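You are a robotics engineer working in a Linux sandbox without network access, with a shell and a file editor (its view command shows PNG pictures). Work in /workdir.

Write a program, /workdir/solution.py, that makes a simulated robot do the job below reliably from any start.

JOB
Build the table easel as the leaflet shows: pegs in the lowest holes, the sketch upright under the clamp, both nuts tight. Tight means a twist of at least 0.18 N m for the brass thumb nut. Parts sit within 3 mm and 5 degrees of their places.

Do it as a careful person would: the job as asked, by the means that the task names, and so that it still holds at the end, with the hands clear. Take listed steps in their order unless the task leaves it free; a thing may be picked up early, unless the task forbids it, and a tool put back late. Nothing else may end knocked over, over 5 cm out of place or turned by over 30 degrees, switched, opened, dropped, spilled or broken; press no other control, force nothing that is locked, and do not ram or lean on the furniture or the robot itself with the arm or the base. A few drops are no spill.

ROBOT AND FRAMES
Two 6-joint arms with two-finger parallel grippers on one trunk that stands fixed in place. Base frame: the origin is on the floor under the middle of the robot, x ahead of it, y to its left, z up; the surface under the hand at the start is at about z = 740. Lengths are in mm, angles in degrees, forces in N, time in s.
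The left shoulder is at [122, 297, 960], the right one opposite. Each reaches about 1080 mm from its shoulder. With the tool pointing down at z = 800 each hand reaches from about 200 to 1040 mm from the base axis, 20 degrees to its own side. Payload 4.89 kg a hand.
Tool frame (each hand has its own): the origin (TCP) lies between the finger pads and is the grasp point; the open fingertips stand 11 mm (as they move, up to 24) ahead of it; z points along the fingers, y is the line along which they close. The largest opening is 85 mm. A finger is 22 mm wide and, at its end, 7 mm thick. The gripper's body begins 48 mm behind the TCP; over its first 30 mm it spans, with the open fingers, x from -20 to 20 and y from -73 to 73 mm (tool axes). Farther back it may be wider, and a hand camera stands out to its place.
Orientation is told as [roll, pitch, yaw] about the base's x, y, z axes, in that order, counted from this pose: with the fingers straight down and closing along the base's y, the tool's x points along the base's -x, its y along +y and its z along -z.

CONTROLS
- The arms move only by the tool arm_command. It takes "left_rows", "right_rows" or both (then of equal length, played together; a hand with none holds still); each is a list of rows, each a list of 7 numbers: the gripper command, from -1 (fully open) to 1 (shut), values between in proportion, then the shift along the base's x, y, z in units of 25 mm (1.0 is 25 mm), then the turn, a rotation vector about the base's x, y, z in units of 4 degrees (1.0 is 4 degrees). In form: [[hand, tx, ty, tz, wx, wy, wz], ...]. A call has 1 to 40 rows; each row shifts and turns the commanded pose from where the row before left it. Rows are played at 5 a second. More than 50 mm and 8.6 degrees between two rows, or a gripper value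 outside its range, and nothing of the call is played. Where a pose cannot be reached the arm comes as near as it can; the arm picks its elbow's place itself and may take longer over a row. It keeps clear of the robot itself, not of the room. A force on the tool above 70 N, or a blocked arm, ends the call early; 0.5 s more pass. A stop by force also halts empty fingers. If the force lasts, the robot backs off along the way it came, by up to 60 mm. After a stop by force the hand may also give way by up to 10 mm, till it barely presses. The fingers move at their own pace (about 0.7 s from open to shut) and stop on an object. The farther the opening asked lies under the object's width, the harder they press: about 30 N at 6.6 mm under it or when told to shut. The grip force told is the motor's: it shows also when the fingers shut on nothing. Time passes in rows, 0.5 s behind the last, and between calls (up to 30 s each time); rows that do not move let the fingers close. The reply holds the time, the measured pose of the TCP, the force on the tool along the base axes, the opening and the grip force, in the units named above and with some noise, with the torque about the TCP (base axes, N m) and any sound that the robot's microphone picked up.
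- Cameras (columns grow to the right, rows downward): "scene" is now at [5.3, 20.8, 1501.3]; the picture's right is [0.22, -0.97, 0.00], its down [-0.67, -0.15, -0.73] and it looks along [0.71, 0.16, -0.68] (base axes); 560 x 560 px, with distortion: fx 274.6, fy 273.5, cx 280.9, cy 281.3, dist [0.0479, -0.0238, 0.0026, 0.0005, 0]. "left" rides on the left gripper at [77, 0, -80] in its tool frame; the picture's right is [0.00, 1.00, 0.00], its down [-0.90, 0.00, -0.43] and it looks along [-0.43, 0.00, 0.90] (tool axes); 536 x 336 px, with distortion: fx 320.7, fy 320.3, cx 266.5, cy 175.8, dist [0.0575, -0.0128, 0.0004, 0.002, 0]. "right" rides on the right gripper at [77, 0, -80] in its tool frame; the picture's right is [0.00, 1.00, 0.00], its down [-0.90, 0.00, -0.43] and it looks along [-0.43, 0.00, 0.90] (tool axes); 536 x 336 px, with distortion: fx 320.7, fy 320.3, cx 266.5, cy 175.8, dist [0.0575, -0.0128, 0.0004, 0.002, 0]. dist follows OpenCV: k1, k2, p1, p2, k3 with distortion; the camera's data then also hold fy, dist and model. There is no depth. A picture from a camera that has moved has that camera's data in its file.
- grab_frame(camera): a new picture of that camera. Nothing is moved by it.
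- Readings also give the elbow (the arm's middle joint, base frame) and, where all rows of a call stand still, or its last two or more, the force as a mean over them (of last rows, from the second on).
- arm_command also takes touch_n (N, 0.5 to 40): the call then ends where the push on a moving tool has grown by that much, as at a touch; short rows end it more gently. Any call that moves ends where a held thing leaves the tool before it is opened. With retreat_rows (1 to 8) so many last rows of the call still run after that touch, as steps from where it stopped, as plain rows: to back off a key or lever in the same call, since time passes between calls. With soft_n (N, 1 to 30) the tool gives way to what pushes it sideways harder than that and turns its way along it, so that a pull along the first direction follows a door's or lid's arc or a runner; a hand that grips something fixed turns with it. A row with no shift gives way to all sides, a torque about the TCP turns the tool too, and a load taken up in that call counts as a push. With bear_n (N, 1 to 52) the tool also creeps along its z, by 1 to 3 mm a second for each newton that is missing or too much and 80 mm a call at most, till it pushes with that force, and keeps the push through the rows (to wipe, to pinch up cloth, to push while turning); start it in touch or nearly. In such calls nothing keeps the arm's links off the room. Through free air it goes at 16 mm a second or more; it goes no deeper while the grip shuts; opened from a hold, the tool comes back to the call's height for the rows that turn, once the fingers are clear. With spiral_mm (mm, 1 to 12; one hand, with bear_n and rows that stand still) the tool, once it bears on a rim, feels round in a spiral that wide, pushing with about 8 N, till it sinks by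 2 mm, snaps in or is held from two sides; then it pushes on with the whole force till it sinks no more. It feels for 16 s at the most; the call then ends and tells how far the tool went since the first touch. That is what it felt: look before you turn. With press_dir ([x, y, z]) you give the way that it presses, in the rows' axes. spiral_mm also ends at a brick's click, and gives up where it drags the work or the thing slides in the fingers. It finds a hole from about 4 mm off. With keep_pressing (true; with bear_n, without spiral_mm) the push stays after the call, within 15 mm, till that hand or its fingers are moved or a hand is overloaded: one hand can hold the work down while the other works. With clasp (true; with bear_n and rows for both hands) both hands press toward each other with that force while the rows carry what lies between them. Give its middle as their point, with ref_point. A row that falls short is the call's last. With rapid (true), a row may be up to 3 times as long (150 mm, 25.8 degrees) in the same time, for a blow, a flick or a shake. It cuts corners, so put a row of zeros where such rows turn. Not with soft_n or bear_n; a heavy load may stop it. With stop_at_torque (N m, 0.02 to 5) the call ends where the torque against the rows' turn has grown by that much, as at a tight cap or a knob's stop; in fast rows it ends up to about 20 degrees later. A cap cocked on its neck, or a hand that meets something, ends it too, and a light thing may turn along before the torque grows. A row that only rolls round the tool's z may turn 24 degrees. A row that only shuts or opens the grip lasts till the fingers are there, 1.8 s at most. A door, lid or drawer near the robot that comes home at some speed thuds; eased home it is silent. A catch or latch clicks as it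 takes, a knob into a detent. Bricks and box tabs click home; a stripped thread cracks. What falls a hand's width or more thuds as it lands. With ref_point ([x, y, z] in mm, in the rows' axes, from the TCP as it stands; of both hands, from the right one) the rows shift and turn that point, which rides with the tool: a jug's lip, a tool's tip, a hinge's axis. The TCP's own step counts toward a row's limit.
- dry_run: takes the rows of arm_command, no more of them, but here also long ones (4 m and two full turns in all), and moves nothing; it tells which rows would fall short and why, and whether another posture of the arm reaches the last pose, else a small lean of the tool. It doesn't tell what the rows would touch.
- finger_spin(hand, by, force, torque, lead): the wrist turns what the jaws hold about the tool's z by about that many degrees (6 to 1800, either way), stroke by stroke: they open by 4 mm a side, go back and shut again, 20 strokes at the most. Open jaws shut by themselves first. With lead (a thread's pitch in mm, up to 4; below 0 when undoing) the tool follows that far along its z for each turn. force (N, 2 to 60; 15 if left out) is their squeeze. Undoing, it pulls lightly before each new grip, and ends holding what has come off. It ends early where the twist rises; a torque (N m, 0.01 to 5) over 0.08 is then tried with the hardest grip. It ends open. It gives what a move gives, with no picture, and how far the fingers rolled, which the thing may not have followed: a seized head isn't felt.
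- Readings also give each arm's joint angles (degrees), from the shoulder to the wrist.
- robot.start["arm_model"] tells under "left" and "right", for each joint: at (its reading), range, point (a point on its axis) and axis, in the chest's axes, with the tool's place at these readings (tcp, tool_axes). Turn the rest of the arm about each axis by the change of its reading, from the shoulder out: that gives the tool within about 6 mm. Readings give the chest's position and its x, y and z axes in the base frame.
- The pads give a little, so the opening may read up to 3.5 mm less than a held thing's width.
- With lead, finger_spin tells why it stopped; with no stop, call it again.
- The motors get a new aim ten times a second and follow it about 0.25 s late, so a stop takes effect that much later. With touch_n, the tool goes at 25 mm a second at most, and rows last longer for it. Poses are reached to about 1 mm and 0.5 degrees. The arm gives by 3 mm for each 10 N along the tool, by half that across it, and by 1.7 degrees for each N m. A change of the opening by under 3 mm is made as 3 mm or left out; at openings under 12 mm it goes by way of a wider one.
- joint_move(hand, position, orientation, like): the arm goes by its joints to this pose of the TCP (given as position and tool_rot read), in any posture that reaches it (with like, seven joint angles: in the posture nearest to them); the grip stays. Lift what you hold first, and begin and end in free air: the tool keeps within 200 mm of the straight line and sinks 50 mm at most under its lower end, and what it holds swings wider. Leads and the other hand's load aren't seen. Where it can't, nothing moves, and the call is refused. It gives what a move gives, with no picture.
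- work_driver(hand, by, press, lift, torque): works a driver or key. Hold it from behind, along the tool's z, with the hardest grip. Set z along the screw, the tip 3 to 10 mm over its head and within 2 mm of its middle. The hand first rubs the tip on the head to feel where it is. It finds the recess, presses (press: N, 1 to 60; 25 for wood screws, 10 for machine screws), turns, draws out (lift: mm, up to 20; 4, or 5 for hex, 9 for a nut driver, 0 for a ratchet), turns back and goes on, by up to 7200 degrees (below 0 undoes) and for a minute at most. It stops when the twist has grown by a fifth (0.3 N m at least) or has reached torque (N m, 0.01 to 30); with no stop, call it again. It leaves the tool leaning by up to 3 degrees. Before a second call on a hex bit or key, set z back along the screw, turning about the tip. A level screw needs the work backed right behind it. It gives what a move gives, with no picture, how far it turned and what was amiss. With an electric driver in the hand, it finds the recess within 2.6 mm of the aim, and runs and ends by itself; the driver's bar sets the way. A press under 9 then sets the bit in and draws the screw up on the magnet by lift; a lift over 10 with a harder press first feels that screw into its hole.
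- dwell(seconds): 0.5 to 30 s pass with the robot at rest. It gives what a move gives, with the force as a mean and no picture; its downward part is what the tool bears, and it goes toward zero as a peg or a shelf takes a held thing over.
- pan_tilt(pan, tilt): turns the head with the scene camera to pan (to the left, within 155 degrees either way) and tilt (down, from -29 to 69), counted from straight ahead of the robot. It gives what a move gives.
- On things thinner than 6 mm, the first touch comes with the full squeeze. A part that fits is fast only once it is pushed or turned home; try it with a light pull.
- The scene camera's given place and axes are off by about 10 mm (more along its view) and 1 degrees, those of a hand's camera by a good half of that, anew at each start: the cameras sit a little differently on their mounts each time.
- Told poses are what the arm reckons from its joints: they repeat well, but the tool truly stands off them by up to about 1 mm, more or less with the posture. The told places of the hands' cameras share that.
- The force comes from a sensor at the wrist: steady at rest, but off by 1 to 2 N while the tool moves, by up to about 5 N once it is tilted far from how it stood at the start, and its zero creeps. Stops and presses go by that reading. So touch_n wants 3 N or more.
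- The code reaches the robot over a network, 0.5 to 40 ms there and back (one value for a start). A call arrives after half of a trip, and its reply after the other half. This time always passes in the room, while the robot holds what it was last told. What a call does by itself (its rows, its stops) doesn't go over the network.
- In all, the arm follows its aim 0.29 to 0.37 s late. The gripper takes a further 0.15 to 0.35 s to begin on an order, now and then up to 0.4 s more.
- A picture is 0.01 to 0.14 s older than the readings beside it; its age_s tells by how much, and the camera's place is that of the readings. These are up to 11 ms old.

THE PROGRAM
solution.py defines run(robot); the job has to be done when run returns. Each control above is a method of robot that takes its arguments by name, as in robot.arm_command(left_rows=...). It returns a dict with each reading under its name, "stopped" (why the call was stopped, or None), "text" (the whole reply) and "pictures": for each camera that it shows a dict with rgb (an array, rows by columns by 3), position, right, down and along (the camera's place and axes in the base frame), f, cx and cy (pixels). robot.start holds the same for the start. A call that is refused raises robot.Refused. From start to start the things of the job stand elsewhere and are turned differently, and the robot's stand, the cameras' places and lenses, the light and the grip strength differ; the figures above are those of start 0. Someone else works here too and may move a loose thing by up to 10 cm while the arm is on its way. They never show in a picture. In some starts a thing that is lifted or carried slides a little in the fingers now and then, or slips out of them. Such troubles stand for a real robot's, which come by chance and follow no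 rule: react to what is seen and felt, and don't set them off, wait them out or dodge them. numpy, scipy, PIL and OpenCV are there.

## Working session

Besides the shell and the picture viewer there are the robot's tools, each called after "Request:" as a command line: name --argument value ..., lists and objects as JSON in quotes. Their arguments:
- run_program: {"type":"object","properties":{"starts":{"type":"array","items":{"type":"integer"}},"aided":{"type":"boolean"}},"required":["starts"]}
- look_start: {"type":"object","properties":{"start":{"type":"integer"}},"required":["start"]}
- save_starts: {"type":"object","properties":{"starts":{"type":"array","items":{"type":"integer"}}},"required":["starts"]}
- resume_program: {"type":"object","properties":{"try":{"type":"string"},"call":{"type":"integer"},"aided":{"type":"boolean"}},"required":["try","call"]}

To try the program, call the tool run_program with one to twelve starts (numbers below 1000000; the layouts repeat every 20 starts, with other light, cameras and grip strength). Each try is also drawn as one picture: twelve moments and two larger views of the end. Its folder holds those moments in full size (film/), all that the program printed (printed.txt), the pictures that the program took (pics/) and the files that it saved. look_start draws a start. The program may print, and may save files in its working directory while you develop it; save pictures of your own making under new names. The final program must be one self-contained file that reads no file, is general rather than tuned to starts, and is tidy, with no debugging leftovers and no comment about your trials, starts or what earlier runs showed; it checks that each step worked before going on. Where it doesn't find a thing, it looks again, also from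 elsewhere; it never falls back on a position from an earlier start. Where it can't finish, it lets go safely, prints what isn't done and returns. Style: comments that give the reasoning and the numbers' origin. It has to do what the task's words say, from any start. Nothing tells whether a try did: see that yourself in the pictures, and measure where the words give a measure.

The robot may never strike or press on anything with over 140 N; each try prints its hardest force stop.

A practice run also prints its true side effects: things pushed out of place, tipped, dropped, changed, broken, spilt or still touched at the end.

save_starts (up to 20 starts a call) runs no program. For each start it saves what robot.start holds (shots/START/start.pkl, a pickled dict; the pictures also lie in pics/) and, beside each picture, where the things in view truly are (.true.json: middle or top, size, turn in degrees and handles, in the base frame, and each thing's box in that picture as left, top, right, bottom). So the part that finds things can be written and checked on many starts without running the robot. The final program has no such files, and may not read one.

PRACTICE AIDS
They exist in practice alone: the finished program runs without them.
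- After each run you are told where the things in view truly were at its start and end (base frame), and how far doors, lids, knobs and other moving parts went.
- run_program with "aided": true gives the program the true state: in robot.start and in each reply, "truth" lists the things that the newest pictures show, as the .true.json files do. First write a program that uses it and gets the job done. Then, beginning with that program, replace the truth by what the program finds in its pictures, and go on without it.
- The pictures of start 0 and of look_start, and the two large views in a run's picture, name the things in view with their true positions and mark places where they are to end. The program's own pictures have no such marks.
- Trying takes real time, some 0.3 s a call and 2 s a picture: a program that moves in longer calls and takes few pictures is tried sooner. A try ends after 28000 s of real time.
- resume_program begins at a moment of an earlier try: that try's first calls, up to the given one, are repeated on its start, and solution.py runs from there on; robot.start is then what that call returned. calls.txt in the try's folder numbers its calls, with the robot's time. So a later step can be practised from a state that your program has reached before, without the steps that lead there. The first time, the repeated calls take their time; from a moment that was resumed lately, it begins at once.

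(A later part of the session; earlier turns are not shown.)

```bash
cd /workdir/dev; cat > t_body2.py <<'E'
from t_body import *
bad=[];ok=[]
for side,P,text,sh in D:
    a=W.arms[side=='right']; m=re.search(r'row (\d+)',str(sh)); k=int(m.group(1))-1 if m else len(P)
    if 'other arm' in str(sh): continue
    for i,T in enumerate(P[:k+1]):
        q,ch=a.posture(T); b=a.balls(T,85,ch); b[:,1]*=a.sign
        (bad if i==k else ok).append((q,b,ch*[1,a.sign,1],T))
for q,b,ch,T in bad: print(q.round(),ch[1].round(),ch[2].round(),ch[3].round(),T[:3,3].round())
S=np.array([122,297,960.])
def d(b,c): 
    b=np.delete(b,range(len(b)-17,len(b)-12),0); return (np.linalg.norm(b[:,:3]-c,axis=1)-b[:,3]).min()
print('elbow ok',np.percentile([o[0][2] for o in ok],[50,90,99,100]))
for c in (S,S-[60,0,0],S-[60,0,40],S+[0,0,60]):
    print(c,np.sort([d(o[1],c) for o in bad]).round(),np.percentile([d(o[1],c) for o in ok],[0,.1,.3,1,3]).round())
E
python3 t_body2.py | cut -c1-200
```

```text
[  -3.  -23.  141.  138.  154. -113.] [ 242.  422. 1169.] [ 249.  295. 1169.] [ 342.  300. 1204.] [ 368.  519. 1105.]
[ -5.  22. 160. 215. 120.  93.] [203. 425. 963.] [214. 298. 963.] [ 297.  305. 1018.] [ 402. -433.  842.]
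[ 11. -16. 105.  77. 154.  45.] [ 330.  363. 1372.] [ 307.  238. 1372.] [ 403.  220. 1350.] [ 420.  439. 1248.]
[  32.   23.  127.  134.  149. -117.] [ 365.  222. 1015.] [ 298.  114. 1015.] [379.  63. 989.] [461. 256. 867.]
[-17.  20. 161. 236.  75. -69.] [197. 454. 967.] [234. 333. 967.] [ 289.  349. 1050.] [ 491. -344.  917.]
[-61. -24. 155.  83.  51. -64.] [ 126.  525. 1094.] [ 237.  463. 1094.] [ 270.  522. 1020.] [ 336. -327.  893.]
[ -32.   27.  161.  224.   74. -127.] [183. 488. 949.] [250. 380. 949.] [ 319.  423. 1008.] [ 470. -440.  820.]
[-11.  57. 155. 268.  98.  96.] [207. 441. 858.] [231. 316. 858.] [286. 327. 941.] [ 475. -397.  806.]
[-56.  49. 156. 245.  57. -15.] [152. 545. 885.] [258. 475. 885.] [300. 538. 950.] [ 483. -574.  797.]
elbow ok [113.73 136.25 152.18 160.06]
[122. 297. 960.] [ 40.  66.  99. 101. 119. 178. 182. 192. 346.] [ 27.  42.  62.  97. 139.]
[ 62. 297. 960.] [100. 124. 146. 147. 171. 204. 226. 230. 363.] [ 68.  94. 113. 147. 186.]
[ 62. 297. 920.] [106. 129. 130. 149. 170. 196. 249. 256. 401.] [ 85. 104. 125. 164. 202.]
[ 122.  297. 1020.] [ 56.  77. 116. 132. 141. 144. 149. 206. 296.] [-13.  35.  46.  77. 115.]
```

```bash
cd /workdir/dev; cat > t_q.py <<'E'
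from t_st import *
import glob,json
W=Job(FakeRobot(0)); print(W.arms[0].range.T)
Q=[]
for d in sorted(glob.glob('/workdir/runs/04[24]_start*')):
    for f in glob.glob(d+'/pics/*_left.json')+glob.glob(d+'/pics/*_right.json'):
        j=json.load(open(f)); C=shift(*j['position']); C[:3,:3]=np.array([j['right'],j['down'],j['along']]).T
        a=W.arms['right' in f]; p=a.posture(C@inv(CAMERA))
        if p is not None: Q.append(p[0])
Q=np.array(Q); print(len(Q)); print(np.percentile(Q,[0,1,99,99.7,100],axis=0).round()); print((Q[:,2]>154).sum(),(Q[:,4]>147).sum(),(Q[:,4]<33).sum())
from t_body import D,re
ok=[]
for side,P,text,sh in D:
    a=W.arms[side=='right']
    if not sh: ok.append(a.posture(P[-1])[0])
ok=np.array(ok); print('free ends with bend>145',ok[ok[:,4]>145][:,[4,5]].round().T,'\nbend<35',(ok[:,4]<35).sum(),'elbow>150',ok[ok[:,2]>150][:,2].round())
E
python3 t_q.py | cut -c1-220
```

```text
[[-170.  -95.   12.  -66. -170. -175.]
 [ 170.  112.  164.  273.  170.  175.]]
2388
[[ -44.  -17.   13.   49.   38. -171.]
 [ -29.    4.   21.   63.   41. -164.]
 [  45.   63.  132.  223.  122.  125.]
 [  48.   71.  138.  231.  127.  139.]
 [  52.   75.  153.  235.  133.  145.]]
0 0 0
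free ends with bend>145 [[152. 151. 150. 153. 153. 148. 146. 146. 150. 155. 153. 151. 148. 146. 146.]
 [-88. -83. 136. 156. 145. -50. 161.  -2. -59.   2.   6. -25. -82.   8.  -4.]] 
bend<35 13 elbow>150 [157. 157. 155. 151. 157. 150. 154. 151. 160. 157. 157. 155. 151. 154. 152. 153. 159. 152. 153. 150. 151. 150. 153. 153. 156. 151. 151. 158. 157. 151. 152. 157. 155. 155. 151. 155. 153. 151. 150.
 150. 154. 151. 153. 151. 157. 158. 152. 150. 152. 151. 157. 158. 155. 159. 152. 155. 150. 154. 156.]
```

```bash
cd /workdir/dev; L=../runs/045_start156/log.txt; grep -n 'take \|TROUBLE\|checkpoint\|landed\|stuck\|spiral\|result\|brace\|SLID\|in hand\|  easel\|mate' $L | awk -F: '$1>95' | cut -c1-170 | head -70; ls ../runs/045_start156 | grep jpg | tr '\n' ' '
```

```text
101: 298.4   in hand [-0.51  0.04  0.01 -0.    0.   -0.05] 0.70
103: 298.4   easel [ 0.44  0.31 -0.32  0.    0.    0.11] 0.76
104: 298.4   mate [-0.05 -1.04  0.17  0.92  0.01 -0.08] 0.66 top [-0.  0.  0.]
105: 299.8   in hand [-0.51  0.06  0.02  0.    0.   -0.05] 0.61
107: 299.8   mate [ 0.21  0.73 -0.42 -0.75 -0.    0.11] 0.82 top [ 0. -0.  0.]
112: 306.4   landed 36.30 2.50
113: 306.4   stuck 0 0 36.30
118: 313.6   landed 36.52 2.70
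119: 313.6   stuck 1.90 0.00 36.52
124: 320.0   landed 36.00 2.90
125: 320.0   stuck -1.90 0.00 36.00
130: 327.3   landed 36.29 3.10
131: 327.3   stuck 0.95 1.65 36.29
136: 334.4   landed 36.79 3.30
137: 334.4   stuck -0.95 -1.65 36.79
142: 341.6   landed 36.02 3.50
143: 341.6   stuck -0.95 1.65 36.02
148: 348.7   landed 36.80 3.70
149: 348.7   stuck 0.95 -1.65 36.80
150: 349.5 TROUBLE the upright sticks 37 mm short of its place 
152: 355.2   in hand [-0.18  0.15  0.01  0.    0.   -0.15] 0.62
186: 518.6 == checkpoint 103
187: 518.6 take upright left merit -6.7 cost 3.0 opening 44
194: 541.6   in hand [ 0.24  0.06 -0.09  0.   -0.01 -0.02] 0.71
196: 541.6   easel [ 0.06  0.15 -0.24 -0.    0.    0.06] 0.91
197: 541.6   mate [-0.05 -0.39 -0.22 -0.01 -0.   -0.  ] 0.91 top [0. 0. 0.]
198: 543.1   in hand [ 0.2   0.06 -0.06  0.   -0.01 -0.03] 0.60
200: 543.1   mate [-0.27 -0.1  -0.02  0.13 -0.    0.01] 0.93 top [-0. -0. -0.]
210: 554.8   landed 0.52 2.50
211: 558.6   result [-1.16 -0.16  0.87 -0.01 -0.88  0.04] 0.35 1 [0.35, 0.31, 0.22]
212: 571.0   result [ 1.07 -0.91  0.59  0.91  0.76 -0.22] 0.48 6 [0.48, 0.48, 0.34]
213: 571.0 == checkpoint 4
214: 571.0 take upright left merit -11.2 cost 3.0 opening 44
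220: 585.5   in hand [-0.03  0.01 -0.06  0.   -0.01  0.03] 0.70
222: 585.5   easel [-0.18 -0.89  0.06  0.    0.   -0.03] 0.86
223: 585.5   mate [ 0.    0.01  0.02 -0.11 -0.02  0.01] 0.86 top [-0. -0. -0.]
224: 586.9   in hand [-0.23  0.01 -0.11  0.   -0.01  0.02] 0.72
226: 586.9   mate [-0.11 -0.38 -0.17  0.29 -0.06  0.07] 0.90 top [-0. -0.  0.]
236: 596.1   landed 0.30 2.50
237: 599.9   result [ 0.2  -0.51  0.09  0.12  0.11  0.03] 0.90 1 [0.9, 0.44, 0.38]
238: 599.9 == checkpoint 5
239: 599.9 take peg left merit -0.3 cost 0.0 opening 35
246: 620.2   brace -60 15 -55 30 0 180
247: 623.8   braced [ 0.56 -0.21 -1.44] [-9.6  -4.65 34.51]
248: 623.8   in hand [-0.02  0.1  -0.06  0.01 -0.   -0.  ] 0.81
249: 623.8   easel [ 0.19  0.62 -0.3   0.   -0.    0.02] 0.62
250: 623.8   mate [ 0.02  0.01 -0.   -0.05 -0.01 -0.  ] 0.91 top [ 0.   0.2 -0. ]
251: 625.9   in hand [-0.08  0.1  -0.04  0.01 -0.   -0.  ] 0.69
253: 625.9   mate [ 0.06  0.14  0.06 -0.33  0.    0.  ] 0.93 top [0.06 1.59 0.05]
262: 639.4   easel [-0.41 -1.04  0.1   0.   -0.   -0.19] 0.49
263: 639.4   result [ 0.34  0.66 -0.66 -0.16  0.1  -0.  ] 0.83 1 [0.83, 0.48, 0.42]
265: 647.0 == checkpoint 6
266: 647.0 take peg right merit -6.4 cost 0.0 opening 35
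274: 674.9   brace 61 15 -55 42 180 135
275: 678.4   braced [-1.29 -0.35 -3.01] [-2.13 -1.77 32.64]
276: 678.4   in hand [-0.66 -0.05 -0.08 -0.   -0.    0.  ] 0.79
278: 678.4   easel [ 0.54  0.52 -0.98  0.   -0.    0.22] 0.55
279: 678.4   mate [ 0.11 -0.2   0.28  0.08  0.11 -0.03] 0.26 top [ 0.52 -0.49  0.28]
280: 682.2   in hand [-0.52 -0.04 -0.07 -0.   -0.    0.  ] 0.76
282: 682.2   mate [-1.56 -0.8   0.06 -0.04  0.34  0.03] 0.10 top [ 0.23 -1.14  0.34]
292: 693.6   easel [-3.89  5.52 -0.15  0.   -0.    3.6 ] 0.53
293: 693.6   result [-0.54  1.12 -1.61 -0.08 -0.04 -0.  ] 0.13 1 [0.13, 0.13, 0.12]
295: 717.0   result [ 0.52 -1.17 -2.58 -0.01 -0.02  0.  ] 0.23 6 [0.23, 0.25, 0.2]
296: 717.0 TROUBLE the peg is not seen in its place 
330: 923.1 == checkpoint 106
331: 923.1 TROUBLE no hand can bring a peg to its place 
374:1202.4 == checkpoint 206
376:1240.4   easel [ 4.69  1.91 -0.1   0.    0.   -1.55] 0.56
377:1240.4   result [ 0.08  1.28  0.21 -0.16 -0.01 -0.  ] 0.11 1 [0.11, 0.16, 0.13]
378:1256.1   result [-1.66  1.47 -1.57 -0.09 -0.15 -0.  ] 0.19 6 [0.19, 0.24, 0.21]
s001_sight_base.jpg s002_sight_clamp.jpg s003_sight_clamp.jpg s004_trouble.jpg s005_hunt_clamp.jpg s006_hunt_cup.jpg s007_hunt_nut.jpg s008_hunt_nut.jpg s009_sight_upright.jpg s010_line_upright.jpg s011_line_upright.jpg s012_trouble.jpg s013_hunt_clamp.jpg s014_hunt_upright.jpg s015_hunt_upright.jpg s016_hunt_cup.jpg s017_hunt_nut.jpg s018_hunt_nut.jpg s019_sight_upright.jpg s020_line_upright.jpg s021_line_upright.jpg s022_done_upright.jpg s023_done_upright.jpg s024_done_upright.jpg s025_done_upright.jpg s026_done_upright.jpg s027_sight_upright.jpg s028_line_upright.jpg s029_line_upright.jpg s030_done_upright.jpg s031_sight_peg.jpg s032_line_peg.jpg s033_line_peg.jpg s034_done_peg.jpg s035_sight_peg.jpg s036_line_peg.jpg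 s037_line_peg.jpg s038_done_peg.jpg s039_done_peg.jpg s040_done_peg.jpg s041_done_peg.jpg s042_done_peg.jpg s043_trouble.jpg s044_hunt_clamp.jpg s045_hunt_clamp.jpg s046_hunt_clamp.jpg s047_hunt_clamp.jpg s048_hunt_cup.jpg s049_hunt_nut.jpg s050_hunt_nut.jpg s051_hunt_peg.jpg s052_trouble.jpg s053_hunt_clamp.jpg s054_hunt_clamp.jpg s055_hunt_clamp.jpg s056_hunt_clamp.jpg s057_hunt_cup.jpg s058_hunt_nut.jpg s059_hunt_nut.jpg s060_hunt_peg.jpg s061_hunt_peg.jpg s062_hunt_peg.jpg s063_hunt_peg.jpg s064_hunt_peg.jpg s065_done_peg.jpg s066_done_peg.jpg s067_done_peg.jpg s068_done_peg.jpg s069_done_peg.jpg s070_trouble.jpg s071_hunt_clamp.jpg s072_hunt_clamp.jpg s073_hunt_clamp.jpg s074_hunt_clamp.jpg s075_hunt_cup.jpg s076_hunt_nut.jpg s077_hunt_nut.jpg s078_hunt_peg.jpg s079_hunt_peg.jpg s080_hunt_peg.jpg s081_hunt_peg.jpg s082_hunt_peg.jpg 
```

```bash
cd /workdir/dev; python3 - <<'E'
from mont import mont
R='/workdir/runs/045_start156/'
mont([R+f for f in ('s005_hunt_clamp.jpg','s011_line_upright.jpg','s013_hunt_clamp.jpg','s024_done_upright.jpg','s036_line_peg.jpg','s040_done_peg.jpg')],'/workdir/m0.png',2,0.6)
E
sed -n 283,292p ../runs/045_start156/log.txt | cut -c1-150;  L=../runs/045_start157/log.txt; grep -B32 'does not find' $L | grep -v arrived | cut -c1-170; grep -B7 'met something on the way down to the washer' $L | cut -c1-200
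```

```text
 683.4      [-0.29 -2.53 28.28 -0.4  -0.43 -0.09] [0. 0. 0.] [0. 0. 0.] 13.70
 684.2      [ 0.02 -2.17 21.36 -0.44 -0.31 -0.08] [-0.47  0.42 -8.65] [-0.15  0.06 -0.04] 13.70
 685.0      [-0.02 -1.95 20.7  -0.4  -0.43 -0.09] [-0.52  0.09  1.51] [-0.12 -0.02 -0.05] 13.70
 685.8      [ 0.1  -2.08 15.3  -0.4  -0.43 -0.09] [ 0.13  1.12 -1.75] [-0.15  0.02 -0.03] 13.70
 686.6      [ 0.1  -1.94 14.61 -0.37 -0.55 -0.09] [0.63 0.65 1.77] [-0.08 -0.02 -0.04] 13.70
 687.4      [ 0.1  -2.12 12.1  -0.32 -0.38 -0.11] [-0.82  1.01  1.5 ] [-0.06 -0.05 -0.01] 13.70
 688.2      [ 0.22 -2.19  8.89 -0.32 -0.38 -0.11] [1.1  0.21 0.2 ] [0.03 0.19 0.01] 13.70
 689.0      [ 0.09 -2.1   5.78 -0.22 -0.38 -0.07] [-0.    1.39  4.45] [-0.11  0.12 -0.04] 13.70
 689.8      [ 0.41 -3.12 -3.56 -0.88 -0.09 -0.04] [  1.13  -1.87 -12.48] [-0.1   0.15 -0.01] 13.70
 693.6   easel [-3.89  5.52 -0.15  0.   -0.    3.6 ] 0.53
 776.9      [-0.01 -0.46 13.98  0.28  0.12 -0.08] [ 0.23 -0.77  3.01] [-0.01 -0.13  0.03] 13.70
 777.8      [-0.01 -0.2  11.78  0.48 -0.23 -0.27] [ 0.68 -0.53  3.61] [-0.01 -0.01  0.02] 13.70
 778.7      [ 0.06 -0.31 10.36  0.35 -0.2  -0.31] [ 0.69 -1.09  8.31] [0.05 0.01 0.03] 13.70
 779.6      [ 0.03 -0.51  6.97  0.35 -0.2  -0.31] [0.54 0.39 9.17] [-0.11  0.   -0.01] 13.70
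 780.5      [ 0.22 -0.31  3.38 -0.2  -0.64 -0.39] [ 0.23 -1.48  9.92] [-0.01 -0.13  0.02] 13.70
 781.4      [ 0.26 -0.04  0.17 -0.16 -0.72 -0.35] [ 1.91 -0.58 10.2 ] [-0.04 -0.03  0.02] 13.70
 782.2      [ 0.16 -0.04 -0.31  0.06 -0.49 -0.44] [-0.08 -1.24 17.53] [-0.04  0.07 -0.02] 13.70
 786.3   easel [ 0.22 -0.75 -0.28 -0.   -0.    0.17] 0.77
 786.3   result [-0.17  0.08 -1.58  0.03 -0.24 -0.  ] 0.81 1 [0.81, 0.41, 0.42]
 791.8 == checkpoint 6
 791.8 take peg right merit -2.7 cost 0.0 opening 35
 800.4 sight peg [-1.08  0.34 -0.39  0.   -0.    0.  ] 0.90
 803.4   down [-0.09 -0.7   0.15  0.06  0.2  -0.09] [-2.6 -0.6 -0.5] None 
 805.3   shut [-0.17 -0.7  -0.04  0.06  0.2  -0.09] 14.10 32.60 [-2.65 -0.66 -0.5 ]
 812.1   guard every row is in reach
 819.2   brace 60 -45 -55 15 180 45
 823.0   braced [ 0.47  0.68 -0.42] [-7.53  1.94 33.64]
 823.0   in hand [-0.31  0.04 -0.09  0.   -0.   -0.  ] 0.81
 823.0   easel [-0.73  0.5  -1.44 -0.   -0.    0.06] 0.89
 823.0   mate [ 0.1  -0.11  0.19  0.07 -0.06 -0.  ] 0.91 top [-0.15 -0.38  0.19]
 825.4   in hand [-0.25  0.03 -0.09  0.   -0.   -0.  ] 0.81
 825.4   mate [ 0.03  0.29  0.31  0.04 -0.07 -0.  ] 0.95 top [-0.39 -0.23  0.5 ]
 828.7      [ 0.04  0.07 18.08 -0.24 -0.12  0.02] [0. 0. 0.] [0. 0. 0.] 14.10
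 829.6      [ 0.24  0.16 16.44 -0.11 -0.09  0.06] [0.3  0.13 1.89] [-0.    0.05  0.02] 14.10
 830.5      [ 0.28  0.03 16.07 -0.02 -0.14  0.06] [0.49 0.7  8.7 ] [0.03 0.08 0.04] 14.10
 831.4      [ 0.39 -0.14 16.09 -0.07 -0.23  0.07] [-0.52  0.38 15.26] [0.05 0.03 0.02] 14.10
 848.3    # right ['the right tool went since the first touch: [7.8, 0.0, -1.7]'] [-16.6   0.5   0.3] 14.10
 848.3   spiral [ 0.05 -0.88  8.12 -1.2   0.67 -1.18] [-9.68  0.78 -1.04]
 848.3 TROUBLE the peg does not find its hole 
1465.7   landed 4.02 5.90
1469.6   result [ 0.32  0.73 -0.65 -0.04 -0.02  0.  ] 0.84 1 [0.84, 0.86, 0.62]
1469.6 == checkpoint 12
1469.6 take washer right merit -9.0 cost 9.0 opening 30
1474.5   arrived 0.86 0.23
1474.5 sight washer [-0.12  0.06  0.07  0.    0.   -0.46] 0.88
1480.2   down [-2.93  0.72  4.2   0.02 -0.05  0.25] [-2.3 -1.1 -1.3] None 
1480.2 TROUBLE the fingers met something on the way down to the washer 
```

View /workdir/m0.png

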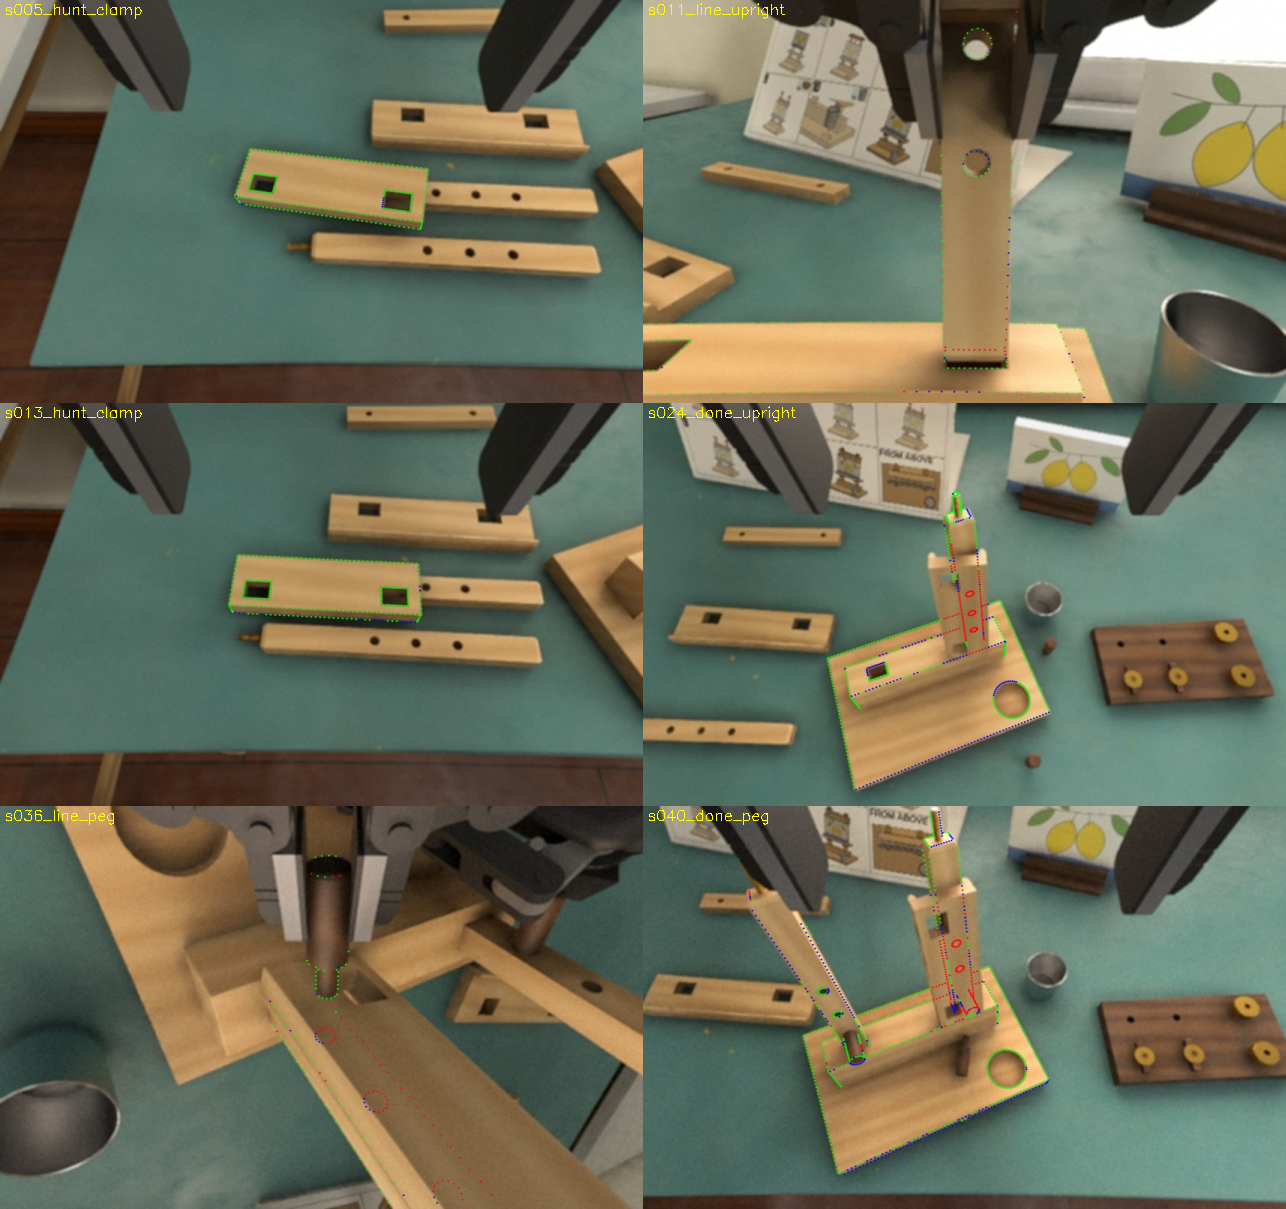

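```bash
cd /workdir/runs; grep -h -B1 '  spiral' 04[0-5]_start*/log.txt 039*/log.txt | grep '#' | sed 's/^ *[0-9.]* *# *//; s/left\|right//g' | sed 's/-\?[0-9]\+\.[0-9]*/N/g' | cut -c1-260 | sed 's/\] \[.*//' | sort | uniq -c | sort -rn | head -8; grep -h -A0 -B1 '  spiral' 04[0-5]_start*/log.txt 039*/log.txt | grep -v sank | grep -A1 '#' | cut -c1-230 | head -20;  grep -h -B1 '  spiral' 04[245]_start*/log.txt | grep -B1 spiral | awk 'NR%3==1{a=$1} NR%3==2{print}' | cut -c1-110 | head -14
```

```text
     25  ['the  tool went since the first touch: [N, N, N]', 'stopped in row 5 ( hand): it sank and bears again, or is held from two sides'
      2  ['the  tool went since the first touch: [N, N, N]'
 246.4    # left ['the left tool went since the first touch: [7.4, 1.1, -1.4]'] [-16.1   1.2   4.2] 14.00
 246.4   spiral [-0.74 -0.06  8.21 -0.32 -0.38 -0.26] [-9.13  0.68  1.18]
--
 848.3    # right ['the right tool went since the first touch: [7.8, 0.0, -1.7]'] [-16.6   0.5   0.3] 14.10
 848.3   spiral [ 0.05 -0.88  8.12 -1.2   0.67 -1.18] [-9.68  0.78 -1.04]
 270.9   spiral [-3.44  0.73 11.43 -0.19  0.5   0.05] [-8.62  0.57  0.79]
 298.0   spiral [-0.32 -1.37 11.02 -0.63 -0.04  0.31] [-8.29 -1.19 -1.29]
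 321.0   spiral [-0.8  -2.   10.55 -0.94  0.09  0.15] [-8.36  1.08  1.61]
 213.8   spiral [-0.85 -0.16  7.71 -0.02 -0.65 -0.19] [-6.38 -0.57  1.12]
 998.9   spiral [ 0.01 -0.01 -0.95 -0.21  0.2  -0.38] [-1.92 -1.38  4.96]
 225.2   spiral [ 1.27  0.7  10.64  0.16  0.14  0.13] [-8.16  3.43  2.58]
 289.6   spiral [-2.62 -0.72 11.51 -1.57  0.11 -0.14] [-7.43  1.42  1.25]
 279.6   spiral [-2.73  0.4   1.33  0.68  1.03  0.16] [-6.85  0.58  0.49]
 234.0   spiral [-1.63  2.6   1.15  1.87  0.59  0.25] [-4.67  2.1   1.94]
1054.6   spiral [ 0.34 -0.37 -0.11  0.16  0.04  1.49] [-1.1   0.5   5.25]
 262.2   spiral [ 0.59  3.74  6.04  0.54 -1.55  0.15] [-4.86  0.58  0.63]
 349.6   spiral [-1.42 -0.74  8.76 -1.17  0.85 -0.29] [-5.89 -2.61  2.18]
 975.8   spiral [-2.03  1.08  0.79 -0.74 -0.02 -1.48] [-1.66 -0.48  5.28]
 246.4   spiral [-0.74 -0.06  8.21 -0.32 -0.38 -0.26] [-9.13  0.68  1.18]
```

```bash
cd /workdir/dev; cat ed.py; cat > e46.py <<'E'
from ed import *
sub('p8_hands.py','''        self.misses = collections.Counter()     # by arm and grip; one that has missed is liked less
''','''        self.tried = []         # the tool's poses in all grips so far; one that comes up again has failed
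''')
sub('p8_hands.py','''        found = []
        for arm in self.arms:
            obstacles = self.obstacles(arm, [thing, *but], [self.other(arm).rest])
''','''        found, there = [], Thing(thing.kind, pose)
        if any(lies_on(t, there) for t in self.loose() if t is not thing and t not in but):
            return []
        # Fingers that are still round a thing after setting it down would take it along.
        least = there.outline()[:, 2].max() + 28 - HOVER if setting else 0
        for arm in self.arms:
            obstacles = self.obstacles(arm, [thing, *but], [self.other(arm).rest])
''')
sub('p8_hands.py','''                if poses[0][2, 2] > -0.4 or self.room_along(arm, poses[:1], obstacles, hold.grip.width, close=True) < ENOUGH:
                    continue
''','''                if poses[0][2, 2] > -0.4 or poses[0][2, 3] < least:
                    continue
                failures = sum(sum(gap(poses[0], T)) < 15 for T in self.tried if not setting)
                if failures > 1 or self.room_along(arm, poses[:1], obstacles, hold.grip.width, close=True) < ENOUGH:
                    continue
''')
sub('p8_hands.py','''merit += hold.merit - AMPLE - 4 * self.misses[arm, hold.grip]''','''merit += hold.merit - AMPLE - 4 * failures''')
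sub('p8_hands.py','''        self.misses[arm, grip] += 1     # until the thing is in the fingers
''','''        self.tried.append(thing.pose @ grip.entry)
''')
sub('p8_hands.py','''        self.misses[arm, grip] -= 1
''','')
sub('p8_hands.py','''> 3.5 + grip.skims:''','''> 3.5 + 3 * grip.skims:''')
sub('p8_hands.py','''        """Find a resting thing exactly in a new picture."""
        view = arm.look()
        move, edges = fit([view], [thing], shift(*thing.middle()), CLOSE_UP, self.solids([thing]), (14, 8, 4, 2.5))
''','''        """Find a resting thing exactly in a new picture. A search far round its outline finds
        one that has shifted, but may catch on what the cup mirrors; so a near one is made too."""
        view = arm.look()
        move, edges = max((fit([view], [thing], shift(*thing.middle()), CLOSE_UP, self.solids([thing]), reaches)
                           for reaches in ((14, 8, 4, 2.5), (4, 2.5))), key=lambda found: found[1])
''')
sub('p8_hands.py','''        offered = collections.defaultdict(list)''','''        border = 90 if thing.kind in ROUND and abs(rests[0][2, 2]) < 0.5 else 10    # on its side, it may roll
        offered = collections.defaultdict(list)''')
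sub('p8_hands.py','''cv2.boxPoints(patch)).min() > 10 and''','''cv2.boxPoints(patch)).min() > border and''')
sub('p8_hands.py','''    return cv2.rotatedRectangleIntersection(a, b)[0] > 0
''','''    return cv2.rotatedRectangleIntersection(a, b)[0] > 0


def lies_on(upper, lower):
    """Whether a part has fallen onto another. The thinnest boards' middles are then 12 mm apart."""
    return upper.kind in LIGHT and upper.middle()[2] > lower.middle()[2] + 6 and overlap(upper.footprint(-3), lower.footprint())
''')
sub('p6_room.py','''            # A jump of 60 degrees between neighbouring poses means a way across a joint's stop.
            if posture is None or arm.slack(posture[0]) < 3 or (last is not None and np.abs(posture[0] - last).max() > 60):
''','''            # A jump of 60 degrees between neighbouring poses means a way across a joint's stop.
            if posture is None or not arm.allows(posture[0]) or (last is not None and np.abs(posture[0] - last).max() > 60):
''')
sub('p5_arm.py','''    def balls(self, T, width, chain):''','''    def allows(self, q):
        """Folded any farther at the elbow or the wrist, the arm may meet its own hand."""
        return self.slack(q) >= 3 and q[2] < 154 and q[4] < 145

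    def balls(self, T, width, chain):''')
E
python3 e46.py; grep -n 'misses' p*.py x_dev.py z_*.py t_plan.py t_mc.py; cat t_mc.py | head -60
```

```text
def sub(f,old,new):
    s=open(f).read(); assert s.count(old)==1,(f,old,s.count(old)); open(f,'w').write(s.replace(old,new))
def between(f,a,b,new):
    s=open(f).read(); i=s.index(a); j=s.index(b,i) if b else len(s); open(f,'w').write(s[:i]+new+s[j:])
p4_fit.py:129:    Returns the parameters and the last traces with their misses.
# t_mc.py KIND N [touch] : can a fallen part be brought home? (kinematics only)
import sys
ARGS=sys.argv[1:]; sys.argv=sys.argv[:1]
exec(open('t_plan.py').read())
import glob
STATE=dict(upright=4,peg=6,ledge=7,clamp=9,rail=10,washer=12,nut=14,cup=15)
runs=sorted(glob.glob('/workdir/runs/044_start*')+glob.glob('/workdir/runs/042_start*'))
def setup(kind,seed,touch):
    global W
    rng=np.random.default_rng(seed)
    while 1:
        f=f'{rng.choice(runs)}/state_{STATE[kind]:02d}.pkl'
        if os.path.exists(f): break
    r=FakeRobot(0); r.rows=0; r.w=0; W=Sim(r); W.note=''; DEV['W']=W; restore(W,pickle.load(open(f,'rb')))
    for a in W.arms: a.pose=a.aim=a.rest
    th=W.loose(kind)[0]; rests=LOOKS[kind][2]; k=int(rng.integers(len(rests))); k=len(rests)-1 if kind in('peg','cup') else k%{'rail':2}.get(kind,4)
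    under=figure(kind,rests[k])[0]; others=[t for t in W.things if t is not th]
    ob=Obstacles([s for t in others for s in t.solids()],[],0); hull=th.hull()
    def gapat(P):
        pts=apply(P,hull); return ob.gaps(np.c_[pts,np.zeros(len(pts))]).min()-(1.5 if kind in('nut','cup') else .5)
    while 1:
        c=W.base.pose[:2,3]*.5+th.middle()[:2]*.5; xy=c+rng.normal(0,130,2); yaw=rng.uniform(0,360)
        P=shift(*xy,W.table)@rz(yaw)@under
        if inset(W.top,Thing(kind,P).outline()[:,:2]).min()<5 or gapat(P)<=0: continue
        if touch:
            d=rz(yaw)[:3,1]*rng.choice([-1,1]) if kind in ROUND and abs(rests[k][2,2])<.5 else rz(rng.uniform(0,360))[:3,0]
            for i in range(150):
                if gapat(moved(P,d))<=0: break
                P=moved(P,d)
            else: continue
        break
    th.pose=P; near=min(others,key=lambda t:Obstacles(t.solids(),[],0).gaps(np.c_[apply(P,hull),np.zeros(len(hull))]).min())
    return W,th,k,near.kind,gapat(P)
if __name__=='__main__':
  for kind in ARGS[0].split(','):
    bad=0; N=int(ARGS[1]); t0=time.time()
    for seed in range(N):
        W,th,k,near,gp=setup(kind,seed,'touch' in ARGS); at=th.middle(); rel=apply(inv(W.base.pose),at); nh=len(W.holds(th,th.pose))
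        try: W.build(*STEPS[STATE[kind]-3])
        except Trouble as e: bad+=1; print(' ',kind,seed,'rest',k,at[:2].round(),'rel',rel[:2].round(),near,'%.0f'%gp,'holds',nh,W.note[:60],str(e)[:22],flush=True)
    print(kind,'failed',bad,'of',N,'%.0fs'%(time.time()-t0),flush=True)
```

```bash
cd /workdir/dev; python3 - <<'E'
from ed import *
sub('p8_hands.py','''        if any(lies_on(t, there) for t in self.loose() if t is not thing and t not in but):''','''        if not setting and any(lies_on(t, there) for t in self.loose() if t is not thing and t not in but):''')
E
cp /tmp/tp_a.txt /tmp/tp_a0.txt; cp /tmp/tp_b.txt /tmp/tp_b0.txt
(timeout 560 python3 t_plan.py 0 1 2 3 4 5 6 7 8 9 > /tmp/tp_a.txt 2>&1 &) ; timeout 560 python3 t_plan.py 10 11 12 13 14 15 16 17 18 19 > /tmp/tp_b.txt 2>&1; sleep 15; diff <(cat /tmp/tp_a0.txt /tmp/tp_b0.txt | sed 's/ [0-9]*s$//') <(cat /tmp/tp_a.txt /tmp/tp_b.txt | sed 's/ [0-9]*s$//') | cut -c1-260; cat /tmp/tp_a.txt /tmp/tp_b.txt | awk '{printf "%s ",$NF}'
```

```text
21s 32s 25s 25s 45s 26s 36s 28s 22s 28s 30s 26s 29s 30s 33s 32s 23s 25s 39s 23s 
```

```bash
cd /workdir/dev; (timeout 400 python3 t_turn.py 0 1 2 > /tmp/tt_a.txt 2>&1 &) ; timeout 400 python3 t_turn.py 3 4 5 > /tmp/tt_b.txt 2>&1; sleep 10; grep -h 'turning\|False\|upr' /tmp/tt_a.txt /tmp/tt_b.txt | cut -c1-260; python3 build.py z_turn.py; rm -rf ../runs/03[0-4]_start*/v*.pkl
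```

```text
turning clamp [90.  0.  0.] nutside cup side
 upr:L-0 upr:L-3 peg:L-8 peg:R-1 led:L0 can:R-4 cla:L-10>(609,324) cla:L-6 rai:L0 was:L-5 was:R-6 nut:L-2 nut:R-11>(510,-330) nut:L-6 cup:L-23>(660,-240) cup:R-5 21s
turning clamp [180.   0.   0.] nutflip cup flip
 upr:L-2 upr:L0 peg:L-4 peg:R-3 led:L0 can:R-3 cla:L-11>(624,279) cla:L-6 rai:L-8 was:R-7 was:R-5 nut:R-13>(630,240) nut:L-2 nut:R-2 cup:R-10>(695,-480) cup:R-10>(660,-270) cup:R-5 23s
turning clamp [180.   0.   0.] pegwall cup side
 upr:L-1 upr:L0 peg:L-6 peg:R-15>(802,-187) peg:R-14 led:L0 can:R-1 cla:L-12>(594,279) cla:L-6 rai:L-1 was:R-5 was:R-3 nut:R-2 nut:R0 cup:R-11>(600,-270) cup:R-5 24s
turning rail [90.  0.  0.] pegwall cup flip
 upr:L-1 upr:L0 peg:L-6 peg:L-14>(662,240) peg:R-10 led:L-4 can:R-0 cla:L0 rai:L-12>(594,270) rai:L-4 was:R-6 was:R-3 nut:R-3 nut:R0 cup:R-14>(605,-420) cup:R-11>(600,-420) cup:R-5 24s
turning clamp [90.  0.  0.] pegwall cup flip
   LAID cup False [ 839.83 -389.83  762.6 ] [-1.    0.    0.06]
 upr:L-2 upr:R-3 peg:L-8 peg:R-19>(720,-327) peg:R-7 led:L0 can:R-6 cla:L-10>(624,369) cla:L-6 rai:L-4 was:L-6 was:L-6 nut:L-14>(660,359) nut:L0 nut:R-18>(660,359) nut:L-1 cup:R-10>(660,-360) cup:R-6 31s
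turning clamp [-90.  -0.  -0.] nutside cup flip
 upr:L0 cla:L-10>(636,540) upr:L-3 peg:L-4 peg:R-3 led:L-12 can:R-2 cla:L-10>(594,351) cla:L-6 rai:L0 was:L-6 was:R-6 nut:L-2 nut:R-12>(570,-270) nut:L-3 cup:R-10>(605,-300) cup:R-15>(600,-300) cup:R-5 24s
2379 lines
```

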